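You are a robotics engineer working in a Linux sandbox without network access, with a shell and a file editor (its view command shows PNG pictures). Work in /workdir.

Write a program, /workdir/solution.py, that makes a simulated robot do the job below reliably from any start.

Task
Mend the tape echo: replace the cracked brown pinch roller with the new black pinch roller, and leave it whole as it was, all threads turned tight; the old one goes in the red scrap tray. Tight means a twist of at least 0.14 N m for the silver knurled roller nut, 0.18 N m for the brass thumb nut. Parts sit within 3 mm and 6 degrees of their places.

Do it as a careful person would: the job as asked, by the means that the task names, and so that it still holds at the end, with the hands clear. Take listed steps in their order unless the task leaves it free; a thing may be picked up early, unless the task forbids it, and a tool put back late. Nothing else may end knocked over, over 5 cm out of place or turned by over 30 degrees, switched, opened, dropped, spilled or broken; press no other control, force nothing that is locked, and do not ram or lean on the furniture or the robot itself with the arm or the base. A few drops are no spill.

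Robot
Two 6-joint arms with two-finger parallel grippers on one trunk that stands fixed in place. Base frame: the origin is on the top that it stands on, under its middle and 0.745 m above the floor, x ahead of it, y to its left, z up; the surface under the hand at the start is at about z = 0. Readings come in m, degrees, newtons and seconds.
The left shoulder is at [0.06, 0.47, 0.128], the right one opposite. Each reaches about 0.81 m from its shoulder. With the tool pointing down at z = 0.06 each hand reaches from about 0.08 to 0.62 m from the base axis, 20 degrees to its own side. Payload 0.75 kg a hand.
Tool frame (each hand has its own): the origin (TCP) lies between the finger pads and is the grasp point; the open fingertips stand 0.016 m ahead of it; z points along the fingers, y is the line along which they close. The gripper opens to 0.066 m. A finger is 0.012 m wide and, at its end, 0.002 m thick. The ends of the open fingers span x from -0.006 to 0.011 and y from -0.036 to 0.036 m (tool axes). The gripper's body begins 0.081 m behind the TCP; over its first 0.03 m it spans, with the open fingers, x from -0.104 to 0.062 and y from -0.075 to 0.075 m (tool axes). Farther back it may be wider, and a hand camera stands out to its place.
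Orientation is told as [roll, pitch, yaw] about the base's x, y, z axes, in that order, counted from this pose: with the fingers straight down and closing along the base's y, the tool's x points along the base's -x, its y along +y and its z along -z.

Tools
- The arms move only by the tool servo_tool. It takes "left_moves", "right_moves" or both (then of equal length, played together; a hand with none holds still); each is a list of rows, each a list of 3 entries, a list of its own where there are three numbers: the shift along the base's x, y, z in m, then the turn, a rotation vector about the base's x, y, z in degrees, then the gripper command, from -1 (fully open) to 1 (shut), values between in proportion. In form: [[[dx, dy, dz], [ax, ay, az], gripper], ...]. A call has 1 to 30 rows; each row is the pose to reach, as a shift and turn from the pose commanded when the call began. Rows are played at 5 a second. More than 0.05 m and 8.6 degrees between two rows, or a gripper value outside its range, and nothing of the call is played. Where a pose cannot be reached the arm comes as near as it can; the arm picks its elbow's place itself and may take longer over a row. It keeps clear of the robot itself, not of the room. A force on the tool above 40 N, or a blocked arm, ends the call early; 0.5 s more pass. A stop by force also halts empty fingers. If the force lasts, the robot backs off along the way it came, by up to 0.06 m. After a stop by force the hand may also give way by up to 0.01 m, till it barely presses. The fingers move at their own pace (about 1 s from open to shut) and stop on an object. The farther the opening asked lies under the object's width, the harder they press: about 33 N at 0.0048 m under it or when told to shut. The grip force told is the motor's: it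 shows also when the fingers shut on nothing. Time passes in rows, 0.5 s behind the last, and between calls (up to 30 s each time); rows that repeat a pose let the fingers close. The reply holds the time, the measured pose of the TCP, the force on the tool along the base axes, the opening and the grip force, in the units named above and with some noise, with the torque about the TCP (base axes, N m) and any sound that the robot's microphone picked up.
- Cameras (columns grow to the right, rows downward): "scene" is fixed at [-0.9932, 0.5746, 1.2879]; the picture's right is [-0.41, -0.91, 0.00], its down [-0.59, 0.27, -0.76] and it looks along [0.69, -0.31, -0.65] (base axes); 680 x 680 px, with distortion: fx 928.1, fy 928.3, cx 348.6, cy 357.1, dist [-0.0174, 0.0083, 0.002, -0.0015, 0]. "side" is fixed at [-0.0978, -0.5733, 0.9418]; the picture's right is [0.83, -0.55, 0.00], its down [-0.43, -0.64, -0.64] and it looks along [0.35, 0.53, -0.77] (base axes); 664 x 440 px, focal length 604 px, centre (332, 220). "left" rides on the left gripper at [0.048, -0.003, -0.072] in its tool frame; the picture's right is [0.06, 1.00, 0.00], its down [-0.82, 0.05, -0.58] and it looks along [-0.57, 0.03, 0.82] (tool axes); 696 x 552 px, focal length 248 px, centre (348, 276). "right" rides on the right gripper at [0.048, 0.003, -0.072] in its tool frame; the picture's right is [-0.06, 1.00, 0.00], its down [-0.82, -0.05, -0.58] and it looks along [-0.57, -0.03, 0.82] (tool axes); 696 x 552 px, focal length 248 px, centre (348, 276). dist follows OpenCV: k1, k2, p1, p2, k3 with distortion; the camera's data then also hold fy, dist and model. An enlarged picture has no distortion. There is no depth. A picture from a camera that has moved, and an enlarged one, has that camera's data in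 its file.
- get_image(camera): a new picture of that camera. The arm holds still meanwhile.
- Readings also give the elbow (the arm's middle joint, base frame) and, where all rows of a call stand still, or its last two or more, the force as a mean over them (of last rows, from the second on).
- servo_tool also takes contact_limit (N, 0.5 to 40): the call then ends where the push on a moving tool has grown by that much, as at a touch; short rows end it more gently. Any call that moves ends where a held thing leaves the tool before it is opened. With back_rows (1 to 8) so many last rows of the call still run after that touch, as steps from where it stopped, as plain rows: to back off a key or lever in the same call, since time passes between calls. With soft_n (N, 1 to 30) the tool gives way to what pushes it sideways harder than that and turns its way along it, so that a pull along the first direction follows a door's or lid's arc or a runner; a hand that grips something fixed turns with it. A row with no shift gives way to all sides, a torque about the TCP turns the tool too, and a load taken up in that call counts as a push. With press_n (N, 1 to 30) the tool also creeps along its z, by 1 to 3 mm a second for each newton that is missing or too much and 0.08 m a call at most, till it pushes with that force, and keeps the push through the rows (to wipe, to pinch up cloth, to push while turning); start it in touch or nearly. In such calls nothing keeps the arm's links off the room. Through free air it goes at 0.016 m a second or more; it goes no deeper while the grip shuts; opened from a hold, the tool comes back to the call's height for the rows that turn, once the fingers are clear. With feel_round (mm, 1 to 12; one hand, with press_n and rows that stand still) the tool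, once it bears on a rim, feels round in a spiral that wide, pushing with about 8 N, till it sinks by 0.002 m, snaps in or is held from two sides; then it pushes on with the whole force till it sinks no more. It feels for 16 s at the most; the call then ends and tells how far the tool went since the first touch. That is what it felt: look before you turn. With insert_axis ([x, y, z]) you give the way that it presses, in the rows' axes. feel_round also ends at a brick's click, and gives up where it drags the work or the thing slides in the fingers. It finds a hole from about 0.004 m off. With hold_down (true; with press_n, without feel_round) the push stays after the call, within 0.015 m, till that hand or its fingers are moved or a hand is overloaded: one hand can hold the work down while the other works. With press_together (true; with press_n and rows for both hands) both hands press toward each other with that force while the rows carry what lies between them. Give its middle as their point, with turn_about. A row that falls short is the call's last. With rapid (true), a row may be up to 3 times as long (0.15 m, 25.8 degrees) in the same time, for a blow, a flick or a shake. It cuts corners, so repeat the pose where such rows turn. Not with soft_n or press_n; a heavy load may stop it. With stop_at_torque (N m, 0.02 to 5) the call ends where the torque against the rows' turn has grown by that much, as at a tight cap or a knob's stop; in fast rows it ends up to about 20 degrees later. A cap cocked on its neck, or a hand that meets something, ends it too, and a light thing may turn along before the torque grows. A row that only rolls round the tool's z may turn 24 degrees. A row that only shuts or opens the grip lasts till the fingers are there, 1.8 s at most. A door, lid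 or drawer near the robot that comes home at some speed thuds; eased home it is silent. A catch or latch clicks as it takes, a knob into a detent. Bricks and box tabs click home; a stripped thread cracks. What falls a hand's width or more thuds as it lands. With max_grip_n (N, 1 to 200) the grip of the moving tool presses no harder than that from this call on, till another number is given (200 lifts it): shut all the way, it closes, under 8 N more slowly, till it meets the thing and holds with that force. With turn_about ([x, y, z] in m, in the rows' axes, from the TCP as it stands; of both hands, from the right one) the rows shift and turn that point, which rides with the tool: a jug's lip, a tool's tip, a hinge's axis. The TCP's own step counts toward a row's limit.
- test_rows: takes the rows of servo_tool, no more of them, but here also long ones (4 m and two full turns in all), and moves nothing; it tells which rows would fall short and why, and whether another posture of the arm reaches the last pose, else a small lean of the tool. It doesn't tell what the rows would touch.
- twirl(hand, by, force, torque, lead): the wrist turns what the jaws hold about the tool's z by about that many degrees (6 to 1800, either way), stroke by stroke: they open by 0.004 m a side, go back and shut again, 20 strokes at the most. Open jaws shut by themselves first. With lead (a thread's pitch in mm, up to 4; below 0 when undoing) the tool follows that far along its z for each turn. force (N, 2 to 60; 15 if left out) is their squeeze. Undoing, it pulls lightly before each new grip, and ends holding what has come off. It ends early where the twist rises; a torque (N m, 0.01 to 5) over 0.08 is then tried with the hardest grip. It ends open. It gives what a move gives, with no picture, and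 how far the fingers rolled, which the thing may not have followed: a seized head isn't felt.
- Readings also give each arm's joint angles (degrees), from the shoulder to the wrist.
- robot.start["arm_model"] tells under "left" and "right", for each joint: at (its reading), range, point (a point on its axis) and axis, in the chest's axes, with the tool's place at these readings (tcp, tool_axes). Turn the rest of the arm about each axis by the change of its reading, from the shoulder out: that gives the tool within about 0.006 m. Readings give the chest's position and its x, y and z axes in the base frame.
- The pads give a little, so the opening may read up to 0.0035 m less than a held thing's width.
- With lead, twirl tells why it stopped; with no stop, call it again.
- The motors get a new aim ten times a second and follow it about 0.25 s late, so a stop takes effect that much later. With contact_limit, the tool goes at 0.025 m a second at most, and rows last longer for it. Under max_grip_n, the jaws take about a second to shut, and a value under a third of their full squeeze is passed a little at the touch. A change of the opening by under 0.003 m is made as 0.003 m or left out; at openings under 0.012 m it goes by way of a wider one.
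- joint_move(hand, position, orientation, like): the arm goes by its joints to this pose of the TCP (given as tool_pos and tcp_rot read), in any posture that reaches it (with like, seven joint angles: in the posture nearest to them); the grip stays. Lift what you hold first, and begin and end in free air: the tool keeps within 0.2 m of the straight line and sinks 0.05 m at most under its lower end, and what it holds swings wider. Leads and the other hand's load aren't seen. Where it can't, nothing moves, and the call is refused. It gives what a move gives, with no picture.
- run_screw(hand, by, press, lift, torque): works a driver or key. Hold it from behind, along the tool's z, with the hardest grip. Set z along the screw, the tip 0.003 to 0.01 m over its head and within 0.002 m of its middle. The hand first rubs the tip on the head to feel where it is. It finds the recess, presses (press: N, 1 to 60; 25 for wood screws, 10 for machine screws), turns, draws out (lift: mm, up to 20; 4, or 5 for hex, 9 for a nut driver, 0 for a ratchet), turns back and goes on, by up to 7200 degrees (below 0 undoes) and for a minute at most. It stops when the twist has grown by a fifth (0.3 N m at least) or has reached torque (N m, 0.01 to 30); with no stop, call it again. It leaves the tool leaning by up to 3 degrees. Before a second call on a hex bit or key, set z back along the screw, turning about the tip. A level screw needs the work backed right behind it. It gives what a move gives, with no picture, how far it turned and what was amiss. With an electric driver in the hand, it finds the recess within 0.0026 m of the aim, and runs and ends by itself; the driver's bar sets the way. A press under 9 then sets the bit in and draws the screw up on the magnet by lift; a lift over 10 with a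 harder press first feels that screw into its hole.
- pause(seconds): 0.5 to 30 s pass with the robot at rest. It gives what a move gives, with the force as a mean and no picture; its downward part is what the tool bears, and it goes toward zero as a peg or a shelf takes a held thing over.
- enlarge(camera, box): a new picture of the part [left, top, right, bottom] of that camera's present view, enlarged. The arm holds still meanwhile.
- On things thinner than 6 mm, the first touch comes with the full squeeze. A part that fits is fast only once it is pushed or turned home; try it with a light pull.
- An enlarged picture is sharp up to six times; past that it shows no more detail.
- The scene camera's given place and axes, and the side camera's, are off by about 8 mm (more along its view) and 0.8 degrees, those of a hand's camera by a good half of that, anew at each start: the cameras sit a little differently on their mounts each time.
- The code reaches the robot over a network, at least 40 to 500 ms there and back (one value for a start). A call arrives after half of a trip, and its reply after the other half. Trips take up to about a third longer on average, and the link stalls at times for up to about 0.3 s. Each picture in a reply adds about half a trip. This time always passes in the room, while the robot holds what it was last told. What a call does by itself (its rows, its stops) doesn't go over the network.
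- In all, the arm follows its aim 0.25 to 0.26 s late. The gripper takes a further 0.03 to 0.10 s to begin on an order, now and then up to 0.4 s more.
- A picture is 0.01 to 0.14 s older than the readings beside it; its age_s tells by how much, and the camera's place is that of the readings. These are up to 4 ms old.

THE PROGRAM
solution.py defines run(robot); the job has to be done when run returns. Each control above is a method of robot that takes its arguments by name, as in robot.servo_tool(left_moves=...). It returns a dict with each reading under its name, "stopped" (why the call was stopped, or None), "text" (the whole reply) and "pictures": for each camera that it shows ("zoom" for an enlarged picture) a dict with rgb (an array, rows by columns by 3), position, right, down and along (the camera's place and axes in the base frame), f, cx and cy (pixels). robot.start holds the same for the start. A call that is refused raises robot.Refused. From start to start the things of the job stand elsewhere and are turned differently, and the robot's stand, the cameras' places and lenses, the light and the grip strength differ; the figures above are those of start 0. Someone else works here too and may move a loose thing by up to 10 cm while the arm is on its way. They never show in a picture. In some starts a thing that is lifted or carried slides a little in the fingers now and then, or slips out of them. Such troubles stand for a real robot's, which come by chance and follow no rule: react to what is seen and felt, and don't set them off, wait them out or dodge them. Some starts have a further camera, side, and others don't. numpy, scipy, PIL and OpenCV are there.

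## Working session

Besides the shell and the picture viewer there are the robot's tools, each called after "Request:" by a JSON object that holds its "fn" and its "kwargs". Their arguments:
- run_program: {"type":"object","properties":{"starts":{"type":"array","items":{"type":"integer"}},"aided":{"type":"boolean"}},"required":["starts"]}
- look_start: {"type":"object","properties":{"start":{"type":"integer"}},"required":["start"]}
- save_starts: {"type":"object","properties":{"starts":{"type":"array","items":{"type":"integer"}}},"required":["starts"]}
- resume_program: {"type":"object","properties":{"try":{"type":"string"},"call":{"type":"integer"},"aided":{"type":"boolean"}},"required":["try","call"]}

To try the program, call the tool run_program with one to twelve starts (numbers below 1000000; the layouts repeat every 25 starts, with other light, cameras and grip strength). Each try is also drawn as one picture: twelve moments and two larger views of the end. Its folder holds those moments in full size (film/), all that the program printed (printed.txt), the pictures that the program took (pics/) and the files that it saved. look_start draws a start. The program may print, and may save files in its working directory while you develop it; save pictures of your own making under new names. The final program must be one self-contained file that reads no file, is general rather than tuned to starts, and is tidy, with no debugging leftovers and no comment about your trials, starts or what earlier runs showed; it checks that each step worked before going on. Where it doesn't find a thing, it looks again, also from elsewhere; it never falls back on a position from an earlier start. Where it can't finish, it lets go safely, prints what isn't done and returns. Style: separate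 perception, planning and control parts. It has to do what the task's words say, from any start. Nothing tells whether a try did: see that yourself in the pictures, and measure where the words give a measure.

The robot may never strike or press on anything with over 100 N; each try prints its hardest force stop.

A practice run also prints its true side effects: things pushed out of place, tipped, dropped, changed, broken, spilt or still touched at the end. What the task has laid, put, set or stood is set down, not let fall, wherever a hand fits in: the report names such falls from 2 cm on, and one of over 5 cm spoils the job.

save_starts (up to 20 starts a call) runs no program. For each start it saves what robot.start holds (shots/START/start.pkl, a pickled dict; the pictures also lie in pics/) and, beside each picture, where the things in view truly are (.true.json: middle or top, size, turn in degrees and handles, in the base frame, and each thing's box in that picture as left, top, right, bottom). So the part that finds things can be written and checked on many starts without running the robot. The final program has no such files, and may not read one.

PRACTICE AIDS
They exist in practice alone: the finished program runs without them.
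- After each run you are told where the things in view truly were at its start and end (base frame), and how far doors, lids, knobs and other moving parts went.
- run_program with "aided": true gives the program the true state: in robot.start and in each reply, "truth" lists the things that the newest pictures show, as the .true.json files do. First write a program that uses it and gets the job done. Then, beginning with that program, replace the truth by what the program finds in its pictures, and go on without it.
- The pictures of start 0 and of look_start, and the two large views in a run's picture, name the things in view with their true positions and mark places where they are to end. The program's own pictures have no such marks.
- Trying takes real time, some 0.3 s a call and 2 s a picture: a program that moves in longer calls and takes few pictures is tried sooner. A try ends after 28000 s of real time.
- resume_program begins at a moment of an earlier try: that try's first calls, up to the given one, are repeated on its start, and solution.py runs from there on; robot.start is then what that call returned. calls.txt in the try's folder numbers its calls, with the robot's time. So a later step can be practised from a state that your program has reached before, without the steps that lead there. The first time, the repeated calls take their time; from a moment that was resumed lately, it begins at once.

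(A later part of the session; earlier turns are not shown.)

```bash
cd /workdir && cat src/h_job.py src/dev.py src/res.py src/x1.py
```

```text
# ======================================================================
# The job
# ======================================================================

ATTEMPTS = 7


class Repair:
    """The steps of the repair. One hand works at a time, and each step can be begun again after a setback."""

    def __init__(self, robot):
        self.setbacks = (Setback, robot.Refused)
        self.bench = Bench()
        self.right, self.left = Worker(robot, "right", self.bench), Worker(robot, "left", self.bench)
        self.busy = self.right

    def steps(self):
        bench = self.bench
        upper = [*bench.thumb_nuts, bench.lid, bench.cover, bench.roller_nut, bench.spacer]
        return ([("find the tape echo", self.find_deck), ("find the new roller", self.survey_right),
                 ("find the scrap tray", self.survey_left)]
                + [(f"take off the {part.name}", partial(self.set_aside, part)) for part in upper]
                + [("put the old roller in the scrap tray", self.scrap_old_roller)]
                + [(f"fit the {part.name}", partial(self.fit, part)) for part in [bench.new_roller] + upper[::-1]]
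                + [("take the hands away", self.finish)])

    def attempt(self, step):
        """Does a step, freeing the hand and beginning again after each setback."""
        for again in range(ATTEMPTS):
            try:
                if again:
                    self.busy.back_off()
                if self.busy.astray:
                    self.regain_deck()
                step()
                return True
            except self.setbacks as setback:
                print(f"Setback: {setback}")
        return False

    def give_up(self):
        """Lays down what is held and takes the hand away."""
        if self.busy.hand.load:
            self.attempt(self.busy.lay_aside)
        self.attempt(self.busy.rest)

    # ---- sharing the work between the hands

    def other(self, worker):
        return self.left if worker is self.right else self.right

    def fitter(self, part):
        """The hand that takes a part off its pins and puts it on: the right one, but for a nut far to the left."""
        left, right = (norm(part.home[:3, 3] - worker.hand.shoulder) for worker in (self.left, self.right))
        return self.left if part in self.bench.thumb_nuts and left < right - 0.03 else self.right

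    def turn_to(self, worker):
        if worker is not self.busy:
            self.busy.rest()
            self.busy = worker
        return worker

    def locate(self, part):
        """Searches for a part whose place is not known, with the busy hand and then with the other."""
        if part.pose is None and not self.busy.search(part):
            if self.busy.hand.load or not self.turn_to(self.other(self.busy)).search(part):
                raise Setback(f"the {part.name} is not in sight")

    def regain_deck(self):
        """Searches for the deck after it was not seen where it stood."""
        worker, idle, before = self.busy, self.other(self.busy).hand, self.busy.hand.frame
        worker.search_deck(worker.views_of((0, 0, DECK_TOP), 0.26))
        shift = at_height(levelled(worker.hand.frame @ inv(before)), 0)
        if norm(shift[:3, 3]) > 0.015 or abs(yaw_of(shift)) > 0.06:
            idle.frame = shift @ idle.frame
            self.bench.follow_deck(shift)

    def fetch(self, worker, part):
        """Gets a part into a worker's hand, by way of the other hand where that is needed."""
        helper = self.other(worker)
        if part not in (worker.hand.load, helper.hand.load):
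            self.locate(part)
            if part.on_pins:
                direct = worker is self.fitter(part)
            else:
                direct = worker.can_take(part) or not helper.can_take(part)
            self.turn_to(worker if direct else helper).take(part)
        if helper.hand.load is part:
            place = plan_handover(helper.hand, worker.hand, part, self.bench)
            if place is None:
                raise Setback(f"there is no place to hand over the {part.name}")
            helper.put(place)
            self.locate(part)
            self.turn_to(worker).take(part)

    # ---- the steps

    def find_deck(self):
        right, left = self.right, self.left
        left.find_mount(left.resting_pose())
        right.find_mount(right.lookout(LOOKOUTS["right"][0]))
        right.search_deck([right.lookout(place) for place in LOOKOUTS["right"]])
        right.calibrate([down_pose(place, right.hand.bearing(np.array(place)) - np.radians(roll))
                         for place, roll in GAUGING_VIEWS])

    def survey_right(self):
        right, roller = self.turn_to(self.right), self.bench.new_roller
        right.survey(roller, 3)
        if roller.pose is None and not right.search(roller):
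            raise Setback("the new roller is not in sight")

    def survey_left(self):
        left = self.turn_to(self.left)
        left.hand.frame = self.right.hand.frame
        views = left.views_of((-0.02, 0.02, DECK_TOP), 0.26)
        left.search_deck(views)
        left.calibrate(views[1:])
        left.survey(self.bench.tray, 2)
        self.locate(self.bench.tray)

    def set_aside(self, part):
        self.fetch(self.fitter(part), part)
        self.busy.lay_aside()
        self.locate(part)

    def scrap_old_roller(self):
        left, roller, tray = self.left, self.bench.old_roller, self.bench.tray
        self.fetch(left, roller)
        if tray.pose is not None:
            left.travel(left.hand.eased(down_pose(tray.position + [0, 0, 0.13], left.hand.bearing(tray.position))))
            left.see(tray)
        self.locate(tray)
        left.put(raised(tray.pose, tray.FLOOR))
        self.locate(roller)
        if not tray.holds(roller):
            raise Setback("the old roller is not in the tray")

    def fit(self, part):
        worker = self.fitter(part)
        self.fetch(worker, part)
        if isinstance(part, Disc):
            worker.travel(raised(worker.hand.pose, 0.02))
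            worker.observe()
            if not worker.holds_square:
                self.set_aside(part)
                self.fetch(worker, part)
        worker.install(part)

    def finish(self):
        self.busy.rest()


def run(robot):
    repair = Repair(robot)
    steps = repair.steps()
    for done, (_, step) in enumerate(steps):
        if not repair.attempt(step):
            repair.give_up()
            print("Not done: " + "; ".join(name for name, _ in steps[done:]))
            return
    print("Done: the tape echo has its new pinch roller, and the old one is in the scrap tray.")

import pickle as _pickle, functools as _ft, traceback as _tb
class Logged:
    def __init__(self, robot, n=0):
        self._r = robot; self.start = robot.start; self.Refused = robot.Refused
        self._f = open('log.pkl','wb'); self.n = n; self.truth = {}; self.depth=0
        self._t = open('trace.txt','w'); self.clock = 0; self.npic=0
        self._dump('start', {}, robot.start)
        globals()['DEV'] = self
    def _dump(self, name, kw, r):
        rr = {k:v for k,v in r.items() if k!='pictures'}
        rr['pictures'] = {c:{a:b for a,b in p.items() if a!='rgb'} for c,p in r.get('pictures',{}).items()}
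        _pickle.dump((self.n,name,kw,rr), self._f); self._f.flush()
        self.clock = r.get('clock', self.clock)
        self.truth = r.get('truth') or self.truth
    def note(self, *a):
        a=['['+' '.join('%.1f'%v for v in np.ravel(x))+']' if isinstance(x,(np.ndarray,list)) else ('%.3g'%x if isinstance(x,float) else x) for x in a]
        print(self.n,'%.0fs'%self.clock,' '*self.depth,*a,file=self._t,flush=True)
    def __getattr__(self, name):
        def call(**kw):
            self.n += 1
            r = getattr(self._r,name)(**kw)
            self._dump(name,kw,r)
            extra=[l for l in r['text'].split('\n') if l and not l.startswith(('left_','right_','clock','chest','left joints','right joints','taken')) and 'of its own' not in l and not r.get('pictures')]
            if r['stopped'] or extra: self.note('<'+name+'>', 'STOP '+str(r['stopped']) if r['stopped'] else '', ' | '.join(x for x in extra if x!=r['stopped'] and str(r['stopped']) not in x)[:300])
            return r
        return call
def mm(tw): return np.r_[tw[:3]*1000,np.degrees(tw[3:])]
def _pp(T): return 'None' if T is None else '(%.1f %.1f %.1f y%.0f l%.1f)'%(*(T[:3,3]*1000),np.degrees(yaw_of(T)),np.degrees(lean_of(T)))
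def _hs(h): r=h.reply; d=h.side; return '%s %s F%s Mz%.2f w%.1f g%.0f'%(d[0],_pp(h.pose),np.round(r[d+'_ft_force']).astype(int).tolist(),r[d+'_moment'][2],1000*r[d+'_gripper_width'],r[d+'_grasp_force'])
def _wrap(owner,name,after=None,before=None):
    f=getattr(owner,name) if owner else globals()[name]
    @_ft.wraps(f)
    def g(*a,**k):
        if before: DEV.note('>'+name,before(*a,**k)); DEV.depth+=1
        n0=DEV.n
        try: r=f(*a,**k)
        finally:
            if before: DEV.depth-=1
        if after:
            t=after(r,DEV.n-n0,*a,**k)
            if t: DEV.note(name,*t)
        return r
    if owner: setattr(owner,name,g)
    else: globals()[name]=g
_wrap(None,'fit_in',lambda f,n,p,model,*a:(getattr(getattr(model,'__self__',0),'name','deck'),mm(f.state),'m%d s%.2f d%.1f'%(f.matched,f.share,f.doubt*1000)))
_wrap(Hand,'nudge',lambda r,n,h,g,*a,**k: VERBOSE and (mm(h.error(g)),_hs(h)))
_wrap(Hand,'settle',lambda r,n,h,g,*a,**k: n and (n,mm(h.error(g))))
_wrap(Hand,'advance',lambda r,n,h,s,*a,**k:(n,'of %.1f left %.1f'%(norm(s)*1e3,r*1e3),_hs(h)))
_wrap(Hand,'roll',lambda r,n,h,*a,**k:('q6 %.1f lead %.1f'%(np.degrees(h.joints[5]),np.degrees(h.lead[5])),_hs(h)))
_wrap(Hand,'grip',lambda r,n,h,*a,**k:(_hs(h),))
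_wrap(Worker,'travel',lambda r,n,w,g:(n,_pp(g),'miss %.1f'%(1e3*w.hand.miss(g))))
_wrap(Worker,'see_load',lambda r,n,w,p:('held',_pp(w.hand.held)))
_wrap(Worker,'_note',lambda r,n,w,p,T:(p.name,_pp(p.pose)))
_wrap(Worker,'calibrate',lambda r,n,w,v:(np.degrees(w.hand.offsets),mm(twist(w.hand.mount,w.hand.told_mount)),_pp(inv(w.hand.frame))))
_wrap(Worker,'find_mount',lambda r,n,w,v:(mm(twist(w.hand.mount,w.hand.told_mount)),))
_wrap(Worker,'comes_away',lambda r,n,w,*a:(r,_hs(w.hand)))
_wrap(Worker,'sight_pin',lambda r,n,w,p,*a:(_pp(p.home),))
_wrap(Hand,'press',lambda r,n,h,*a,**k:(_hs(h),))
_wrap(Worker,'stroke',lambda r,n,w,*a,**k:(r[0],r[1]))
_wrap(Worker,'line_up',lambda r,n,w,*a,**k:(n,'load',_pp(w.hand.pose@w.hand.held)))
_wrap(Worker,'lower_to',lambda r,n,w,h,*a,**k:('%.1f: load'%(h*1e3),_pp(w.hand.pose@w.hand.held)))
for _n in ('reach_for','search','unscrew','screw_down','tighten'): _wrap(Worker,_n,None,lambda w,p,*a:p.name)
for _n in ('put','slip_on'): _wrap(Worker,_n,None,lambda w,p,*a:_pp(p))
class _P(_pickle.Pickler):
    def persistent_id(s,o):
        if isinstance(o,Logged): return 'robot'
        if o is DEV.Refused: return 'Setback'
        if isinstance(o,type) and globals().get(o.__name__) is o and o.__module__==__name__: return o.__name__
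class _U(_pickle.Unpickler):
    def persistent_load(s,i): return DEV if i=='robot' else globals()[i]
def checkpoint(job,k):
    job.right.hand.grip((1-job.right.hand.command)/2*FULL_OPENING)
    _P(open('ck%d.pkl'%k,'wb')).dump((DEV.n,job)); DEV.note('CHECKPOINT',k)
def restore(robot,path):
    Logged(robot); n,job=_U(open(path,'rb')).load(); DEV.n=n
    for w in (job.right,job.left): w.hand._take(robot.start)
    for a,b in zip(job.bench.parts,Bench().parts): a.__class__=b.__class__; a.__dict__.update({k:v for k,v in b.__dict__.items() if k not in ('pose','last_pose','home')})
    job.setbacks=(Setback,robot.Refused); job.busy=getattr(job,'busy',job.right)
    return job
RESUME=None
VERBOSE=True
LAST=None
ATTEMPTS=4

import builtins as _b
def print(*a,**k):
    if k.get('file'): return _b.print(*a,**k)
    DEV.note('PRINT',*a)
    if DEV.nprint<14: _b.print(DEV.n,*[str(x)[:110] for x in a])
    DEV.nprint+=1
def run(robot):
    first=0
    if RESUME and robot.start['clock']>0: job=restore(robot,'/workdir/runs/%s/ck%d.pkl'%RESUME); first=RESUME[1]
    else: job=Repair(Logged(robot))
    DEV.nprint=0
    for k,(name,step) in list(enumerate(job.steps()))[first:LAST]:
        DEV.note('=====',k,name)
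        try: ok=job.attempt(step)
        except Exception as e:
            DEV.note(_tb.format_exc()); print('crashed',name,repr(e)[:200]); return
        if not ok:
            print('NOT DONE',name); job.give_up(); return
        checkpoint(job,k+1)
    print('done')
```

```bash
cd /workdir && cat src/a_head.py src/c_models.py
```

```text
"""Mend the tape echo: swap its pinch roller and close it up again."""
from copy import copy
from functools import partial

import cv2
import numpy as np
from scipy.optimize import least_squares
from scipy.spatial.transform import Rotation

# ======================================================================
# Geometry
# ======================================================================

FINGERS_DOWN = np.diag([-1.0, 1.0, -1.0])


def pose(position=(0, 0, 0), rotation=None):
    matrix = np.eye(4)
    matrix[:3, 3] = position
    if rotation is not None:
        matrix[:3, :3] = rotation
    return matrix


def turn(rotvec):
    return Rotation.from_rotvec(rotvec).as_matrix()


def rotvec(matrix):
    return Rotation.from_matrix(matrix[:3, :3]).as_rotvec()


def flat_pose(position, yaw):
    return pose(position, turn([0, 0, yaw]))


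def down_pose(position, yaw, pitch=0.0):
    """A tool pose with the fingers down; a pitch swings them back under the camera."""
    return pose(position, turn([0, 0, yaw]) @ turn([0, pitch, 0]) @ FINGERS_DOWN)


def yaw_of(matrix):
    return np.arctan2(-matrix[0, 1], matrix[1, 1])


def levelled(matrix):
    return flat_pose(matrix[:3, 3], yaw_of(matrix))


def lean_of(matrix):
    """The angle between a pose's z axis and the vertical line."""
    return np.arccos(min(1.0, abs(matrix[2, 2])))


def inv(matrix):
    return np.linalg.inv(matrix)


def carry(matrix, points):
    return np.asarray(points, float) @ matrix[:3, :3].T + matrix[:3, 3]


def twist(goal, now):
    """The shift and the rotation vector that take one pose to another."""
    return np.r_[goal[:3, 3] - now[:3, 3], rotvec(goal[:3, :3] @ now[:3, :3].T)]


def twisted(matrix, step):
    return pose(matrix[:3, 3] + step[:3], turn(step[3:]) @ matrix[:3, :3])


def raised(matrix, height):
    return pose(matrix[:3, 3] + [0, 0, height], matrix[:3, :3])


def backed(tool, distance):
    """A tool pose drawn back along the fingers."""
    return tool @ pose((0, 0, -distance))


def at_height(matrix, height):
    return raised(matrix, height - matrix[2, 3])


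def grid(xs, ys, step, z=0.0):
    x, y = np.meshgrid(*[np.arange(low, high + step / 2, step) for low, high in (xs, ys)], indexing="ij")
    return np.stack([x.ravel(), y.ravel(), np.full(x.size, z)], 1)


def norm(vector):
    return float(np.linalg.norm(vector))


def wrap(angle):
    return (angle + np.pi) % (2 * np.pi) - np.pi


# ======================================================================
# Perception: the shapes of the gripper, the deck and the parts
#
# Poses are given in the deck's frame, which lies on the table under the
# middle of the lid, with x pointing away from the knobs.
# ======================================================================

FINGERTIP = 0.016
FULL_OPENING = 0.066
DECK = (-0.109, 0.061, -0.135, 0.135)
DECK_TOP = 0.070
STUDS, STUD_TOP = ((0.0, 0.076), (0.0, -0.076)), 0.1375
SPINDLE, SPINDLE_TOP = (0.0, -0.024), 0.107
CLIPS, CLIP_TOP = ((0.0, 0.046), (0.0, -0.046)), 0.077
KNOBS = ((-0.082, -0.005), (-0.082, 0.045), (-0.082, 0.095))


def finger_edges(eye):
    """The silhouette of the open fingers as their hand's camera sees it, in the tool's frame."""
    one = np.vstack([line((0.0091, 0.00015, 0.0159), (-0.0007, 0.00015, 0.0159), 0.0011, 0.002),
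                     line((-0.0007, 0.00015, 0.0159), (-0.0136, 0.0037, -0.020), 0.0018, 0.002),
                     line((0.0091, 0.0024, 0.0159), (0.0148, 0.0141, -0.012), 0.0015, 0.002)])
    one[:, 1] += FULL_OPENING / 2
    return np.vstack([one, one * [1, -1, 1, 1, -1, 1]])


def pin_edges(eye):
    """The flat tip of a stud or of the spindle."""
    return ring((0, 0, 0), 0.002, 20)


BLADE_TIP = np.array([(0.0091, 0, 0.016), (0.0091, 0.0024, 0.016), (-0.0007, 0, 0.016), (-0.0007, 0.0024, 0.016)])
BLADE_ROOT = np.array([(0.0195, 0.001, -0.035), (0.0195, 0.024, -0.035),
                       (-0.0215, 0.0045, -0.042), (-0.0215, 0.03, -0.042)])


def finger_hulls(opening):
    """Convex bodies in the tool's frame that hide what the fingers and their carriages hide."""
    carriage = np.array([(x, y, z) for x, z in ((0.022, -0.036), (0.024, -0.056), (-0.06, -0.05), (-0.06, -0.075))
                         for y in (0.002, 0.12)])
    return [(body + [0, opening / 2, 0]) * [1, side, 1]
            for body in (np.vstack([BLADE_TIP, BLADE_ROOT]), carriage) for side in (1, -1)]


def gripper_points(opening):
    """Points on those sides of the gripper that could meet something, in the tool's frame."""
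    finger = np.vstack([np.linspace(BLADE_TIP, BLADE_ROOT, 12).reshape(-1, 3),
                        grid((-0.025, 0.022), (0.005, 0.04), 0.012, -0.045)]) + [0, opening / 2, 0]
    return np.vstack([finger, finger * [1, -1, 1], grid((0.04, 0.068), (-0.024, 0.024), 0.012, -0.058),
                      outline(-0.104, 0.062, -0.075, 0.075, -0.081, 0.02, 0)[:, :3]])


class Solid:
    """An upright prism with rounded corners that stands on the origin of its pose."""

    def __init__(self, place, half, height, radius=0.0):
        self.pose, self.half, self.height, self.radius = place, np.array(half, float), height, radius

    @property
    def position(self):
        return self.pose[:3, 3]

    @property
    def extent(self):
        return self.half + self.radius

    @property
    def top(self):
        return carry(self.pose, self.hull())[:, 2].max()

    def hull(self):
        """Points around its foot and its top, in its own frame."""
        rim = outline(-self.half[0], self.half[0], -self.half[1], self.half[1], 0, 0.008, 0)[:, :3] \
            if self.half.any() else ring((0, 0, 0), self.radius, 16)[:, :3]
        return np.vstack([rim, rim + [0, 0, self.height]])

    def gaps(self, points):
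        """How far points lie beside it, and how far above or below it."""
        local = carry(inv(self.pose), points)
        return (np.linalg.norm(np.maximum(abs(local[..., :2]) - self.half, 0), axis=-1) - self.radius,
                abs(local[..., 2] - self.height / 2) - self.height / 2)

    def hides(self, points, eye):
        """Which points have it between them and the eye."""
        points, eye = carry(inv(self.pose), points), carry(inv(self.pose), eye)
        ray = np.where(abs(eye - points) < 1e-9, 1e-9, eye - points)
        a = (np.r_[0.0005 - self.extent, 0] - points) / ray
        b = (np.r_[self.extent, self.height] - 0.0005 - points) / ray
        enter, leave = np.minimum(a, b).max(1), np.maximum(a, b).min(1)
        return (enter < leave) & (leave > 0.004) & (enter < 1)


def column(place, radius, height):
    return Solid(pose((*place, 0)), (0, 0), height, radius)


def block(place, half, height, radius=0.0):
    return Solid(pose((*place, 0)), half, height, radius)


def clearance(points, solids):
    """For each set of points, its least distance from the solids."""
    return np.min([np.maximum(*solid.gaps(points)) for solid in solids], axis=(0, -1))


def rectangle(half_x, half_y, z, step=0.004):
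    return outline(-half_x, half_x, -half_y, half_y, z, step)


# The mast and the arms' bases in the base frame, with the room that the robot keeps around them.
ROBOT_BODY = ([column((0, 0), 0.06, 0.11), column((0, 0), 0.047, 0.7)]
              + [block((0.06, y), (0.054, 0.039), 0.078, 0.056) for y in (-0.47, 0.47)]
              + [column((0.06, y), 0.05, 0.3) for y in (-0.47, 0.47)])

DECK_BODY = block((np.mean(DECK[:2]), 0), (np.ptp(DECK[:2]) / 2, DECK[3]), DECK_TOP)
DECK_FITTINGS = ([column(stud, 0.003, STUD_TOP) for stud in STUDS] + [column(knob, 0.012, 0.088) for knob in KNOBS]
                 + [column(SPINDLE, 0.003, SPINDLE_TOP), block((0, 0.018), (0.005, 0.025), 0.091)]
                 + [block(clip, (0.021, 0.002), CLIP_TOP) for clip in CLIPS])
DECK_RIM = outline(*DECK, DECK_TOP - 0.003)
DECK_PLATE = np.vstack([rectangle(0.0524, 0.0954, DECK_TOP), rectangle(0.0272, 0.053, DECK_TOP)])
DECK_WELL = rectangle(0.0242, 0.0502, DECK_TOP)


class Part(Solid):
    """A thing to be found. Its pose is where it was last seen, home is where it belongs.

    Its mouth is the point at which its pins enter it, and pin_top is how high those stand.
    """

    SQUEEZE = 32

    def __init__(self, name, home, pin_top, half, height, radius=0.0):
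        super().__init__(None if home is None else pose(home), half, height, radius)
        self.name, self.home, self.pin_top = name, self.pose, pin_top
        self.mouth = np.zeros(3)
        self.last_pose = None

    def forget(self):
        """It is no longer where it was seen."""
        if self.pose is not None:
            self.last_pose, self.pose = self.pose, None

    @property
    def on_pins(self):
        return self.home is not None and self.pose is not None and norm((self.pose - self.home)[:2, 3]) < 0.003

    @property
    def at_home(self):
        return self.on_pins and abs(self.pose - self.home)[2, 3] < 0.003 and lean_of(self.pose) < np.radians(3)

    def solids(self):
        return [self]

    def has_colour(self, colour):
        return True


class Disc(Part):
    """A nut, the spacer or a roller. Its frame lies in the middle of its lower face."""

    BORE, SQUEEZE = 0.00325, 25

    def __init__(self, name, home, pin_top, radius, height, hub=None, bevel=0.0):
        super().__init__(name, home, pin_top, (0, 0), height, radius)
        self.width, self.grip_depth = 2 * radius - 0.0017, height - 0.002
        self.face = np.vstack([ring((0, 0, height - bevel), radius, 48)]
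                              + [ring((0, 0, height), r, 20) for r in (self.BORE, hub) if r])
        self.foot = ring((0, 0, bevel), radius, 48)

    def model(self, eye):
        sight = eye - self.foot[:, :3]
        facing = (self.foot[:, :2] / self.radius * sight[:, :2]).sum(1) > 0.15 * np.linalg.norm(sight, axis=1)
        return np.vstack([self.face, self.foot[facing]])

    def rests(self):
        """The ways it may lie: flat, or leaning on something."""
        return [np.eye(4)] + [pose((0, 0, 0.003), turn([0.55 * np.cos(a), 0.55 * np.sin(a), 0]))
                              for a in np.radians(np.arange(0, 360, 45))]


class Nut(Disc):
    """A disc with a thread. tight is the twist that it needs."""

    PITCH, TURNS, SQUEEZE = 0.001, 6.4, 32

    def __init__(self, name, home, pin_top, radius, tight):
        super().__init__(name, home, pin_top, radius, 0.011)
        self.tight = tight

    def undone_by(self, turns):
        """Its pose on the thread so many turns from its seat."""
        return raised(self.home, self.PITCH * np.clip(turns, 0, self.TURNS))


class Box(Part):
    """A part with square corners. Its frame lies in the middle of its lower side."""

    def __init__(self, name, home, pin_top, half, height):
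        super().__init__(name, home, pin_top, half, height)
        self.width, self.grip_depth = 2 * half[0] - 0.001, 0.02
        self.face = rectangle(*half, height)
        self.foot = rectangle(*half, 0)
        self.outward = np.cross(self.foot[:, 3:], [0, 0, 1.0])

    def model(self, eye):
        sight = eye - self.foot[:, :3]
        facing = (self.outward * sight).sum(1) > 0.08 * np.linalg.norm(sight, axis=1)
        return np.vstack([self.face, self.foot[facing]])

    def rests(self):
        return [flat_pose((0, 0, 0), yaw) for yaw in np.radians(np.arange(-90, 90, 10))]


class Lid(Box):
    """A box with a handle on top and two holes for the studs."""

    HANDLE, HANDLE_HEIGHT = (0.0065, 0.028), 0.022

    def __init__(self, name, home, pin_top, half, height):
        super().__init__(name, home, pin_top, half, height)
        self.width, self.grip_depth = 2 * self.HANDLE[1], 0.02
        self.mouth = np.array([0, 0, height - 0.005])
        self.face = np.vstack([self.face] + [ring((*stud, height), 0.004, 10) for stud in STUDS])
        self.handle = Solid(pose((0, 0, height)), self.HANDLE, self.HANDLE_HEIGHT)

    def model(self, eye):
        edges = super().model(eye)
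        return edges[~self.handle.hides(edges[:, :3], eye)]

    def solids(self):
        return [self, Solid(self.pose @ self.handle.pose, self.HANDLE, self.HANDLE_HEIGHT)]


class Tray(Box):
    """A red box that is open at the top."""

    FLOOR = 0.004

    def solids(self):
        x, y = self.half - 0.002
        walls = [((side * x, 0), (0.002, y)) for side in (1, -1)] + [((0, side * y), (x, 0.002)) for side in (1, -1)]
        return [Solid(self.pose @ pose((*place, 0)), half, self.height) for place, half in walls]

    def holds(self, part):
        return self.gaps(part.position)[0] <= 0 and part.position[2] < self.height

    def has_colour(self, colour):
        red, green, blue = colour
        return red > 1.3 * green and red - green > 2.5 * (green - blue)


class Bench:
    """The deck and the parts, as they were last seen."""

    def __init__(self):
        self.thumb_nuts = [Nut(f"{side} brass thumb nut", (*stud, 0.125), STUD_TOP, 0.01385, tight=0.18)
                           for side, stud in zip(("left", "right"), STUDS)]
        self.lid = Lid("lid", (0, 0, DECK_TOP), STUD_TOP, (0.05, 0.0932), 0.055)
        self.cover = Box("head cover", (0, 0, DECK_TOP), CLIP_TOP, (0.024, 0.05), 0.046)
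        self.roller_nut = Nut("silver roller nut", (*SPINDLE, 0.098), SPINDLE_TOP, 0.0123, tight=0.14)
        self.spacer = Disc("spacer", (*SPINDLE, 0.088), SPINDLE_TOP, 0.0109, 0.010)
        self.old_roller, self.new_roller = [
            Disc(f"{age} roller", (*SPINDLE, 0.074), SPINDLE_TOP, 0.016, 0.014, hub=0.0075, bevel=0.0013)
            for age in ("old", "new")]
        self.new_roller.pose = None
        self.tray = Tray("scrap tray", None, None, (0.05, 0.06), 0.03)
        self.parts = [*self.thumb_nuts, self.lid, self.cover, self.roller_nut, self.spacer,
                      self.old_roller, self.new_roller, self.tray]
        self.table = TableMap()

    def solids(self, without=None):
        standing = [part for part in self.parts if part.pose is not None and part is not without]
        return [DECK_BODY] + DECK_FITTINGS + [solid for part in standing for solid in part.solids()]

    def supposing(self, part, place):
        """The bench as it would be with a part laid at a place."""
        bench, laid = copy(self), copy(part)
        laid.pose = place
        bench.parts = [laid if other is part else other for other in self.parts]
        return bench

    def follow_deck(self, shift):
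        """Carries what lies on the table over into the frame of a deck that has been moved."""
        for thing in self.parts + [self.table]:
            if thing.pose is not None and thing.pose[2, 3] < DECK_TOP / 2:
                thing.pose = shift @ thing.pose

    def support(self, places, without=None):
        """The height of the broad surface under each place."""
        height = np.zeros(len(places))
        for solid in self.solids(without):
            if solid.extent.min() > 0.02:
                height = np.where(solid.gaps(places)[0] <= 0, np.maximum(height, solid.top), height)
        return height

    def deck_model(self, eye):
        """The edges of the deck, and of what is fastened on it, that an eye can see."""
        if self.lid.at_home:
            top = rectangle(*self.lid.half, self.lid.height)
            edges = [DECK_RIM, np.hstack([carry(at_height(levelled(self.lid.pose), DECK_TOP), top[:, :3]), top[:, 3:]])]
        elif self.cover.at_home:
            edges = [DECK_RIM, DECK_PLATE, rectangle(*self.cover.half, DECK_TOP + self.cover.height)]
        else:
            edges = [DECK_RIM, DECK_PLATE, DECK_WELL]
        edges = np.vstack(edges)
        for part in self.parts:
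            if part.pose is not None:
                for solid in part.solids():
                    edges = edges[~solid.hides(edges[:, :3], eye)]
        return edges
```

```bash
cd /workdir && cat src/e_plan.py src/d_find.py; cat tr.sh t59.py ed.py
```

```text
# ======================================================================
# Planning: grips, places and ways that are clear and within reach
# ======================================================================

SPARE = 0.014              # how much wider than a part the fingers open
GRIP_HEIGHT = 0.018        # the TCP above a disc's lower face
LID_PITCH = np.radians(14)  # lets the camera see the deck's front edge past the held lid

# Places on the deck's top where a disc can wait: clear of the lid, and under it.
OUTER_SLOTS = ((-0.085, -0.060), (-0.085, -0.110))
INNER_SLOTS = ((-0.043, 0.028), (0.040, 0.028), (-0.043, -0.075), (0.040, -0.075), (-0.043, 0.075),
               (0.040, 0.075), (-0.030, 0.113), (0.030, 0.113), (0.030, -0.113))


def grips(part):
    """The ways to hold a part: tool poses in its frame, each with its cost."""
    if isinstance(part, Lid):
        middle = (0, 0, part.height + 0.012)
        return [(down_pose(middle, yaw, pitch) @ pose((-0.003, 0, -0.008)), cost)
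                for yaw, pitch, cost in ((0, LID_PITCH, 0), (0, 0, 3), (0, -0.4, 4), (np.pi, -LID_PITCH, 5))]
    if isinstance(part, Box):
        return [(down_pose((0, 0, part.height - 0.004), yaw, pitch), 6 * abs(pitch))
                for yaw in (np.pi / 2, -np.pi / 2) for pitch in (0, 0.3, -0.3)]
    ways = []
    for pitch in np.radians(np.arange(-48, 49, 12)):
        tool = down_pose((0, 0, part.height / 2), 0, pitch) @ pose((-0.004 * (pitch != 0), 0, 0))
        lowest = carry(tool, BLADE_TIP)[:, 2].min()
        tool = backed(tool, (GRIP_HEIGHT - FINGERTIP - lowest) / np.cos(pitch))
        ways += [(flat_pose((0, 0, 0), yaw) @ tool, 1.5 * (pitch != 0) + abs(pitch))
                 for yaw in np.radians(np.arange(0, 360, 10))]
    return ways


def best_tool(hand, options, part, place, bench, roll=0.0):
    """Of tool poses with costs at a part's place, the cheapest that is clear and within reach, with its cost."""
    tools = np.array([tool for tool, _ in options])
    opening = min(part.width + SPARE, FULL_OPENING)
    points = gripper_points(opening) @ tools[:, :3, :3].transpose(0, 2, 1) + tools[:, None, :3, 3]
    solids = [solid for solid in bench.solids(part) if solid.gaps(tools[0, :3, 3])[0] < 0.2] or [DECK_BODY]
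    beside = np.linalg.norm(points - tools[:, None, :3, 3], axis=2) < 0.05
    floor = np.where(beside, carry(place, part.hull())[:, 2].min() + 0.0005, 0.012)
    free = (clearance(points, solids) > 0.0005) & (points[..., 2] > floor).all(1)
    crowding = np.clip(1 - clearance(points + [0, 0, 0.006], solids) / 0.0075, 0, 1)
    costs = [cost + 1.5 * lean_of(tool) + 3 * crowded + 0.2 * abs(hand.roll_at(tool) - roll)
             for (tool, cost), crowded in zip(options, crowding)]
    for k in np.argsort(costs):
        tool = tools[k]
        if free[k] and tool[2, 2] < -np.cos(np.radians(50)):
            approach = np.vstack([points[k] - back * tool[:3, 2] for back in (0.015, 0.03, 0.05)])
            if clearance(approach, solids) > 0 and all(hand.reaches(raised(tool, up), opening) for up in (0, 0.02)):
                return tool, costs[k]
    return None


def plan_grip(hand, part, place, bench, shunned=(), roll=0.0):
    """How to take a part at a pose, away from the tool poses at which that has failed."""
    options = [(place @ grip, cost) for grip, cost in grips(part)]
    for failed in shunned:
        options = [(tool, cost + 2 * (tool[:3, 1] @ failed[:3, 1]) ** 8) for tool, cost in options]
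    return best_tool(hand, options, part, place, bench, roll)


def plan_put(hand, place, bench, roll=0.0):
    """How to hold the load so that it is just above a pose; a disc may lie turned any way."""
    yaws = np.radians(np.arange(0, 360, 15)) if isinstance(hand.load, Disc) else [0]
    options = [(place @ flat_pose((0, 0, 0.003), yaw) @ inv(hand.held), 0) for yaw in yaws]
    return best_tool(hand, options, hand.load, place, bench, roll)


def free_slots(part, bench):
    """The places on the deck where a disc can wait without being in the way."""
    needs_lid_on = part in bench.thumb_nuts or bench.lid.at_home
    places = [pose((*slot, DECK_TOP)) for slot in OUTER_SLOTS + (() if needs_lid_on else INNER_SLOTS)]
    others = [other for other in bench.parts if other is not part and other.pose is not None]
    return [place for place in places
            if all(other.gaps(place[:3, 3])[0] > part.radius + 0.012 or other.top < DECK_TOP for other in others)]


def table_spots(hand, part, bench):
    """Poses on the bare table that have room for a part, the handiest first."""
    places = hand.shoulder * [1, 1, 0] + grid((-0.52, 0.52), (-0.52, 0.52), 0.012)
    distance = np.linalg.norm((places - hand.shoulder)[:, :2], axis=1)
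    places = places[(distance > 0.2) & (distance < 0.5) & (bench.table.room_at(places) > part.extent.min())]
    others = [other for other in bench.parts if other is not part and other.pose is not None]
    inside = grid(*np.outer(part.extent, (-1, 1)), 0.012)
    spots = []
    for yaw in np.radians([0, 20, -20, 45, -45, 70, -70]) if isinstance(part, Box) else [0]:
        points = places[:, None] + carry(flat_pose((0, 0, 0), yaw), inside)
        room = bench.table.room_at(points).min(1)
        for other in others + [DECK_BODY]:
            wanted = 0.045 if other is bench.new_roller else 0.015
            room = np.minimum(room, other.gaps(points)[0].min(1) - wanted)
        cost = np.linalg.norm(places, axis=1) + 0.03 * abs(yaw) + 12 * np.clip(0.035 - room, 0, 1)
        spots += [(cost[k], flat_pose(places[k], yaw)) for k in np.flatnonzero(room > 0.008)]
    return [spot for _, spot in sorted(spots, key=lambda spot: spot[0])[:300:5]]


def hinders(hand, part, place, bench):
    """Whether a part laid at a place would make the new roller harder to take."""
    roller = bench.new_roller
    if part is roller or roller.pose is None or roller.on_pins:
        return False
    before, after = [plan_grip(hand, roller, roller.pose, state) for state in (bench, bench.supposing(part, place))]
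    return bool(before) and (not after or after[1] > before[1] + 0.3)


def plan_rest(hand, part, bench):
    """Where to lay the load aside so that the same hand can take it again."""
    slots = free_slots(part, bench) if isinstance(part, Disc) else []
    slots.sort(key=lambda place: norm(place[:3, 3] - hand.position) + 0.1 * (tuple(place[:2, 3]) in OUTER_SLOTS))
    for places in (lambda: slots, lambda: table_spots(hand, part, bench)):
        for place in places():
            if plan_put(hand, place, bench):
                again = plan_grip(hand, part, place, bench)
                if again and again[1] < 2.2 and not hinders(hand, part, place, bench):
                    return place
    return None


def plan_handover(giver, taker, part, bench):
    """The place on the deck where one hand best leaves its load for the other."""
    offers = []
    for place in free_slots(part, bench):
        put = plan_put(giver, place, bench)
        grip = put and plan_grip(taker, part, place, bench)
        if grip:
            offers.append((put[1] + grip[1] + 3 * norm(place[:3, 3] - taker.shoulder), place))
    return min(offers, key=lambda offer: offer[0])[1] if offers else None


def plan_view(hand, target, height, side):
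    """A pose from which the camera, so high above a point, sees it clear of the fingers; or None.

    side is the angle by which the hand is turned out of the arm's plane.
    """
    bearing = hand.bearing(target)
    upright = down_pose((0, 0, 0), bearing + side)[:3, :3]
    clear = upright @ [-0.15, 0, 1]
    for short in sorted(np.arange(-0.2, 0.3, 0.02), key=abs):
        sight = np.array([short * np.cos(bearing), short * np.sin(bearing), -height])
        rotation = Rotation.align_vectors([sight], [clear])[0].as_matrix() @ upright
        view = pose(target - sight - rotation @ hand.mount[:3, 3], rotation)
        if hand.reaches(view):
            return view
    return None


def passing_height(hand, goal, bench):
    """How high the TCP has to be for the gripper and its load to pass over everything on the way."""
    points = gripper_points(hand.span)
    if hand.load:
        points = np.vstack([points, carry(hand.held, hand.load.hull()), hand.held[:3, 3]])
    start = hand.pose
    leg = twist(goal, start)
    rolled = hand.roll_at(goal) - hand.joints[5]
    if abs(rolled) > np.pi:
        spins = [-hand.sense * rolled * share for share in np.linspace(0, 1, 40)]
        tools = [twisted(start, np.r_[leg[:3] * k / 39, 0, 0, spin]) for k, spin in enumerate(spins)]
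    else:
        tools = [twisted(start, leg * share) for share in np.linspace(0, 1, 12 + int(norm(leg[:2]) / 0.01))]
    swept = np.vstack([carry(at_height(tool, 0), points) for tool in tools])
    floor = np.full(len(swept), 0.035 if norm(leg[:2]) > 0.04 else -0.01)
    for solid in bench.solids():
        near = solid.gaps(swept * [1, 1, 0] + [0, 0, solid.position[2]])[0] < 0.012
        floor[near] = np.maximum(floor[near], solid.top)
    return (floor - swept[:, 2]).max() + 0.009

# ======================================================================
# Perception: finding things
# ======================================================================

COARSE = (10, 8, 8, 6, 6, 4, 4, 3, 3, 2, 2, 1.4, 1)
FINE = (3, 3, 2, 2, 1.4, 1)


def sweep(picture, model, rests, places, blur, count, is_round=False):
    """Tries a model in every way of lying at every place, and gives the likeliest poses.

    A round thing has edges in all directions, so edges that all run one way count against it.
    """
    eye = picture.camera[:3, 3]
    steep = np.linalg.norm((eye - places)[:, :2], axis=1) < 1.1 * (eye - places)[:, 2]
    places = places[steep & (abs(picture.project(places) - picture.centre) < picture.centre).all(1)]
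    field = picture.edge_field(blur)
    merits = np.zeros((len(rests), len(places)))
    tiles = np.floor(places[:, :2] / 0.08) @ [1, 100]
    for tile in np.unique(tiles):
        some = places[tiles == tile]
        for k, rest in enumerate(rests):
            edges = model(carry(inv(rest), eye - some.mean(0)))[::3]
            pixels = picture.project(some[:, None] + carry(rest, edges[:, :3]))
            along = picture.project(some[:, None] + carry(rest, edges[:, :3] + 0.001 * edges[:, 3:])) - pixels
            along = along @ [1, 1j]
            across = -(along / (abs(along) + 1e-9)) ** 2
            agreement = (picture.sample(field, pixels) @ [1, -1j] * across).real.clip(0)
            merits[k, tiles == tile] = agreement.mean(1) - is_round * abs((agreement * across).mean(1))
    merit, found = merits.max(0), []
    while len(found) < count and (merit > 0).any():
        k = merit.argmax()
        found.append(pose(places[k]) @ rests[merits[:, k].argmax()])
        merit[np.linalg.norm(places - places[k], axis=1) < 0.022] = 0
    return found


def fit_in(picture, model, guess, spread, pivot, blurs):
    """Fits a model near a guessed pose."""
    return Fit(picture, model, inv(picture.camera) @ guess, spread, pivot).search(blurs).refine()


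def find_deck(picture, bench, places):
    """Searches a whole picture for the deck."""
    rests = [flat_pose((0, 0, -DECK_TOP), yaw) for yaw in np.radians(np.arange(-180, 180, 10))]
    fits = [fit_in(picture, bench.deck_model, guess, [0.01, 0.01, 0.008, 0.05, 0.05, 0.08], (0, 0, 0.1), COARSE)
            for guess in sweep(picture, bench.deck_model, rests, places + [0, 0, DECK_TOP], 5, 6)]
    fits = [fit for fit in fits if fit.share > 0.82 and fit.matched > 170]
    return max(fits, key=lambda fit: fit.matched * fit.share ** 2, default=None)


def fit_part(picture, part, guess, shift, height, lean, blurs=FINE, share=0.6):
    """Fits a part near a guessed pose, and gives None unless most of its edges are there."""
    spin = 1e-4 if isinstance(part, Disc) else max(lean, 10 * shift)
    fit = fit_in(picture, part.model, guess, [shift, shift, height, lean, lean, spin], (0, 0, part.height), blurs)
    found = fit.share > share and fit.matched > 30 and abs(fit.state[2]) < 0.003 + 4 * height
    return fit if found and part.has_colour(picture.colour_at(carry(fit.place, part.face[:, :3] * 0.7))) else None


def find_pin(picture, part):
    """Where the tip of a part's pin is seen, or None."""
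    guess = at_height(part.home, part.pin_top)
    fit = fit_in(picture, pin_edges, guess, [0.0012, 0.0012] + [1e-4] * 4, (0, 0, 0), (1.4, 1.4, 1, 1, 0.7, 0.7))
    return fit.place[:3, 3] if fit.matched >= 17 and norm(fit.state[:2]) < 0.004 else None


def likely_poses(picture, part, bench, around, reach):
    """Where in a picture a part might lie, within reach of a point."""
    step = 0.004 if isinstance(part, Disc) else 0.008
    places = around * [1, 1, 0] + grid((-reach, reach), (-reach, reach), step)
    places[:, 2] = np.maximum(bench.support(places, part), 0.004)
    for other in bench.solids(part):
        if other.radius > 0.01:
            places = places[(other.gaps(places)[0] > 0.008) | (places[:, 2] > other.top)]
    blur = np.clip(0.4 * step * picture.f / (picture.camera[2, 3] - 0.03), 1.2, 5)
    return sweep(picture, part.model, part.rests(), places, blur, 4, isinstance(part, Disc))


class TableMap:
    """How far each place on the table lies from anything that is not bare table."""

    CELL, REACH = 0.004, 0.8

    def __init__(self):
        side = round(2 * self.REACH / self.CELL) + 1
        self.pose, self.room = np.eye(4), np.zeros((side, side))

    def add(self, picture):
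        span = (-self.REACH, self.REACH)
        bare = self._bare(picture, carry(self.pose, grid(span, span, self.CELL))).reshape(self.room.shape)
        self.room = cv2.distanceTransform((bare | (self.room > 0)).astype(np.uint8), cv2.DIST_L2, 5) * self.CELL

    @staticmethod
    def _bare(picture, places):
        """Bare table is the widest warm and bright patch that has no edges but those of its grain."""
        shade = cv2.GaussianBlur(np.log(picture.image + 20), (0, 0), 1.0)
        slope = np.sqrt((cv2.Sobel(shade, -1, 1, 0) ** 2 + cv2.Sobel(shade, -1, 0, 1) ** 2).mean(2)) / 8
        red, green, blue = picture.image.transpose(2, 0, 1)
        warm = (red > 0.35 * np.percentile(red[picture.clear > 0], 85)) & (red > 0.9 * green) & (red > 1.1 * blue)
        smooth = cv2.erode(((slope < 0.016) & warm) * picture.clear, np.ones((3, 3)))
        labels, stats = cv2.connectedComponentsWithStats(smooth, connectivity=4)[1:3]
        areas = np.r_[0, stats[1:, cv2.CC_STAT_AREA]]
        patch = (areas[labels] > max(0.4 * areas.max(), 1)).astype(np.uint8)
        patch = cv2.morphologyEx(patch, cv2.MORPH_CLOSE, np.ones((13, 13))) * (slope < 0.04) * picture.clear
        sight = places - picture.camera[:3, 3]
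        steep = np.linalg.norm(sight[:, :2], axis=1) < -1.5 * sight[:, 2]
        return steep & picture.shows(picture.project(places), patch)

    def room_at(self, points):
        cells = (carry(inv(self.pose), points)[..., :2] + self.REACH) / self.CELL
        index = np.round(cells).astype(int).clip(0, len(self.room) - 1)
        return self.room[index[..., 0], index[..., 1]]
#!/bin/bash
# tr.sh run from to [exclude regex]
awk -v a=$2 -v b=$3 '$1+0>=a && $1+0<=b' runs/$1/trace.txt | grep -Ev "${4:-^$}" | cut -c1-175
from rep import *
run,side,a,b=sys.argv[1],sys.argv[2],int(sys.argv[3]),int(sys.argv[4])
L=log_of('runs/'+run)
for n in range(a,b+1):
    name,kw,r=L[n]
    if side+'_tool_pos' in r and name!='get_image':
        rows=kw.get(side+'_moves'); print(n,name[:5],len(rows) if rows else '',np.round(np.array(r[side+'_tool_pos'])*1e3,1),r[side+'_tcp_rot'],'F',r[side+'_ft_force'],np.delete(r[side+'_joint angles'],2),'w',r[side+'_gripper_width'],(r['stopped'] or '')[:50])
        if len(sys.argv)>5: print(r['text'][:700])
def sub(f,a,b,cnt=1):
    s=open('/workdir/src/'+f).read(); assert s.count(a)>=1,(f,a)
    assert cnt==0 or s.count(a)==1,(f,a,'many')
    open('/workdir/src/'+f,'w').write(s.replace(a,b))
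```

```bash
cd /workdir && ls runs | tail -20 && for r in runs/023_*; do echo $r; grep -E "PRINT|=====" $r/trace.txt | cut -c1-120 | awk '{printf "%s | ", $0} END {print ""}' | cut -c1-1500; done
```

```text
014_start6
015_start6
016_start6
017_start6
018_start6
019_start6
020_start6
021_start0
021_start14
021_start18
021_start3
021_start4
021_start9
022_start3
023_start0
023_start1
023_start12
023_start16
023_start2
023_start4
runs/023_start0
0 0s  ===== 0 find the tape echo | 19 37s  ===== 1 find the new roller | 28 55s  ===== 2 find the scrap tray | 43 90s  ===== 3 take off the left brass thumb nut | 55 110s  PRINT Setback: stopped in row 7 (left hand): the held thing left the tool; the commanded pose is now the measur | 73 139s  PRINT Setback: stopped in row 8 (left hand): the held thing left the tool; the commanded pose is now the measur | 89 165s  PRINT Setback: stopped in row 6 (left hand): the held thing left the tool; the commanded pose is now the measur | 102 185s  PRINT Setback: stopped in row 5 (left hand): the force on the tool passed its limit at 40 N (the readings are  | 102 185s  PRINT NOT DONE take off the left brass thumb nut | 
runs/023_start1
0 0s  ===== 0 find the tape echo | 19 37s  ===== 1 find the new roller | 29 53s  ===== 2 find the scrap tray | 44 89s  ===== 3 take off the left brass thumb nut | 127 239s  ===== 4 take off the right brass thumb nut | 191 361s  ===== 5 take off the lid | 223 408s  ===== 6 take off the head cover | 251 452s  ===== 7 take off the silver roller nut | 316 579s  ===== 8 take off the spacer | 338 609s  ===== 9 put the old roller in the scrap tray | 395 697s  ===== 10 fit the new roller | 447 773s  ===== 11 fit the spacer | 476 812s  ===== 12 fit the silver roller nut | 554 943s  ===== 13 fit the head cover | 619 1034s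  ===== 14 fit the lid | 659 1092s  ===== 15 fit the right brass thumb nut | 696 1146s  PRINT Setback: the right brass thumb nut does not take the thread | 720 1186s  PRINT Setback: the right brass thumb nut does not take the thread | 801 1295s  PRINT Setback: the right brass thumb nut does not take the thread | 825 1334s  PRINT Setback: the right brass thumb nut does not take the thread | 825 1334s  PRINT NOT DONE fit the right brass thumb nut | 
runs/023_start12
0 0s  ===== 0 find the tape echo | 19 36s  ===== 1 find the new roller | 36 57s  ===== 2 find the scrap tray | 51 92s  ===== 3 take off the left brass thumb nut | 117 218s  ===== 4 take off the right brass thumb nut | 187 344s  ===== 5 take off the lid | 216 388s  ===== 6 take off the head cover | 242 428s  ===== 7 take off the silver roller nut | 300 544s  ===== 8 take off the spacer | 322 574s  ===== 9 put the old roller in the scrap tray | 377 653s  ===== 10 fit the new roller | 431 732s  ===== 11 fit the spacer | 455 763s  ===== 12 fit the silver roller nut | 532 894s  ===== 13 fit the head cover | 570 950s  PRINT Setback: the head cover is not in its place | 602 994s  ===== 14 fit the lid | 634 1044s  ===== 15 fit the right brass thumb nut | 706 1172s  ===== 16 fit the left brass thumb nut | 830 1364s  ===== 17 take the hands away | 833 1369s  PRINT done | 
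runs/023_start16
0 0s  ===== 0 find the tape echo | 19 39s  ===== 1 find the new roller | 28 57s  ===== 2 find the scrap tray | 43 94s  ===== 3 take off the left brass thumb nut | 113 233s  ===== 4 take off the right brass thumb nut | 170 356s  ===== 5 take off the lid | 198 404s  ===== 6 take off the head cover | 228 451s  ===== 7 take off the silver roller nut | 292 580s  ===== 8 take off the spacer | 318 620s  ===== 9 put the old roller in the scrap tray | 367 702s  ===== 10 fit the new roller | 370 710s  PRINT Setback: the new roller is not where it was | 437 801s  ===== 11 fit the spacer | 471 851s  ===== 12 fit the silver roller nut | 544 983s  ===== 13 fit the head cover | 588 1051s  ===== 14 fit the lid | 625 1110s  ===== 15 fit the right brass thumb nut | 707 1257s  ===== 16 fit the left brass thumb nut | 794 1415s  ===== 17 take the hands away | 797 1421s  PRINT done | 
runs/023_start2
0 0s  ===== 0 find the tape echo | 19 37s  ===== 1 find the new roller | 32 58s  ===== 2 find the scrap tray | 47 94s  ===== 3 take off the left brass thumb nut | 110 222s  ===== 4 take off the right brass thumb nut | 176 353s  ===== 5 take off the lid | 208 404s  ===== 6 take off the head cover | 232 444s  PRINT Setback: stopped in row 4 (right hand): the force on the tool passed its limit at 43 N (the readings are | 244 461s  PRINT Setback: stopped in row 5 (right hand): the force on the tool passed its limit at 43 N (the readings are | 259 480s  ===== 7 take off the silver roller nut | 322 609s  ===== 8 take off the spacer | 344 642s  ===== 9 put the old roller in the scrap tray | 397 729s  ===== 10 fit the new roller | 437 791s  ===== 11 fit the spacer | 473 842s  ===== 12 fit the silver roller nut | 549 983s  ===== 13 fit the head cover | 577 1033s  ===== 14 fit the lid | 623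 1104s  ===== 15 fit the right brass thumb nut | 698 1249s  ===== 16 fit the left brass thumb nut | 743 1316s  PRINT Setback: the left brass thumb nut slipped out of the fingers | 764 1353s  PRINT Setback: stopped in row 7 (right hand): the held thing left the tool; the commanded pose is now the mea | 806 1417s  PRINT Setback: the left brass thumb nut slipped out of the fingers | 825 1452s  PRINT Setback: stopped in row 7 (right hand): the held thing left the tool; the commanded pose is now the mea | 825 1452s  PRINT NOT DONE fit the left brass thumb nut | 
runs/023_start4
0 0s  ===== 0 find the tape echo | 19 36s  ===== 1 find the new roller | 32 54s  ===== 2 find the scrap tray | 47 89s  ===== 3 take off the left brass thumb nut | 109 209s  ===== 4 take off the right brass thumb nut | 175 332s  ===== 5 take off the lid | 205 377s  ===== 6 take off the head cover | 234 422s  ===== 7 take off the silver roller nut | 296 543s  ===== 8 take off the spacer | 317 573s  ===== 9 put the old roller in the scrap tray | 372 660s  ===== 10 fit the new roller | 383 676s  PRINT Setback: the fingers met something at the new roller | 468 796s  ===== 11 fit the spacer | 504 843s  ===== 12 fit the silver roller nut | 592 990s  ===== 13 fit the head cover | 627 1047s  ===== 14 fit the lid | 663 1103s  PRINT Setback: the lid is not in its place | 704 1156s  ===== 15 fit the right brass thumb nut | 816 1336s  ===== 16 fit the left brass thumb nut | 909 1498s  ===== 17 take the hands away | 912 1503s  PRINT done | 
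```

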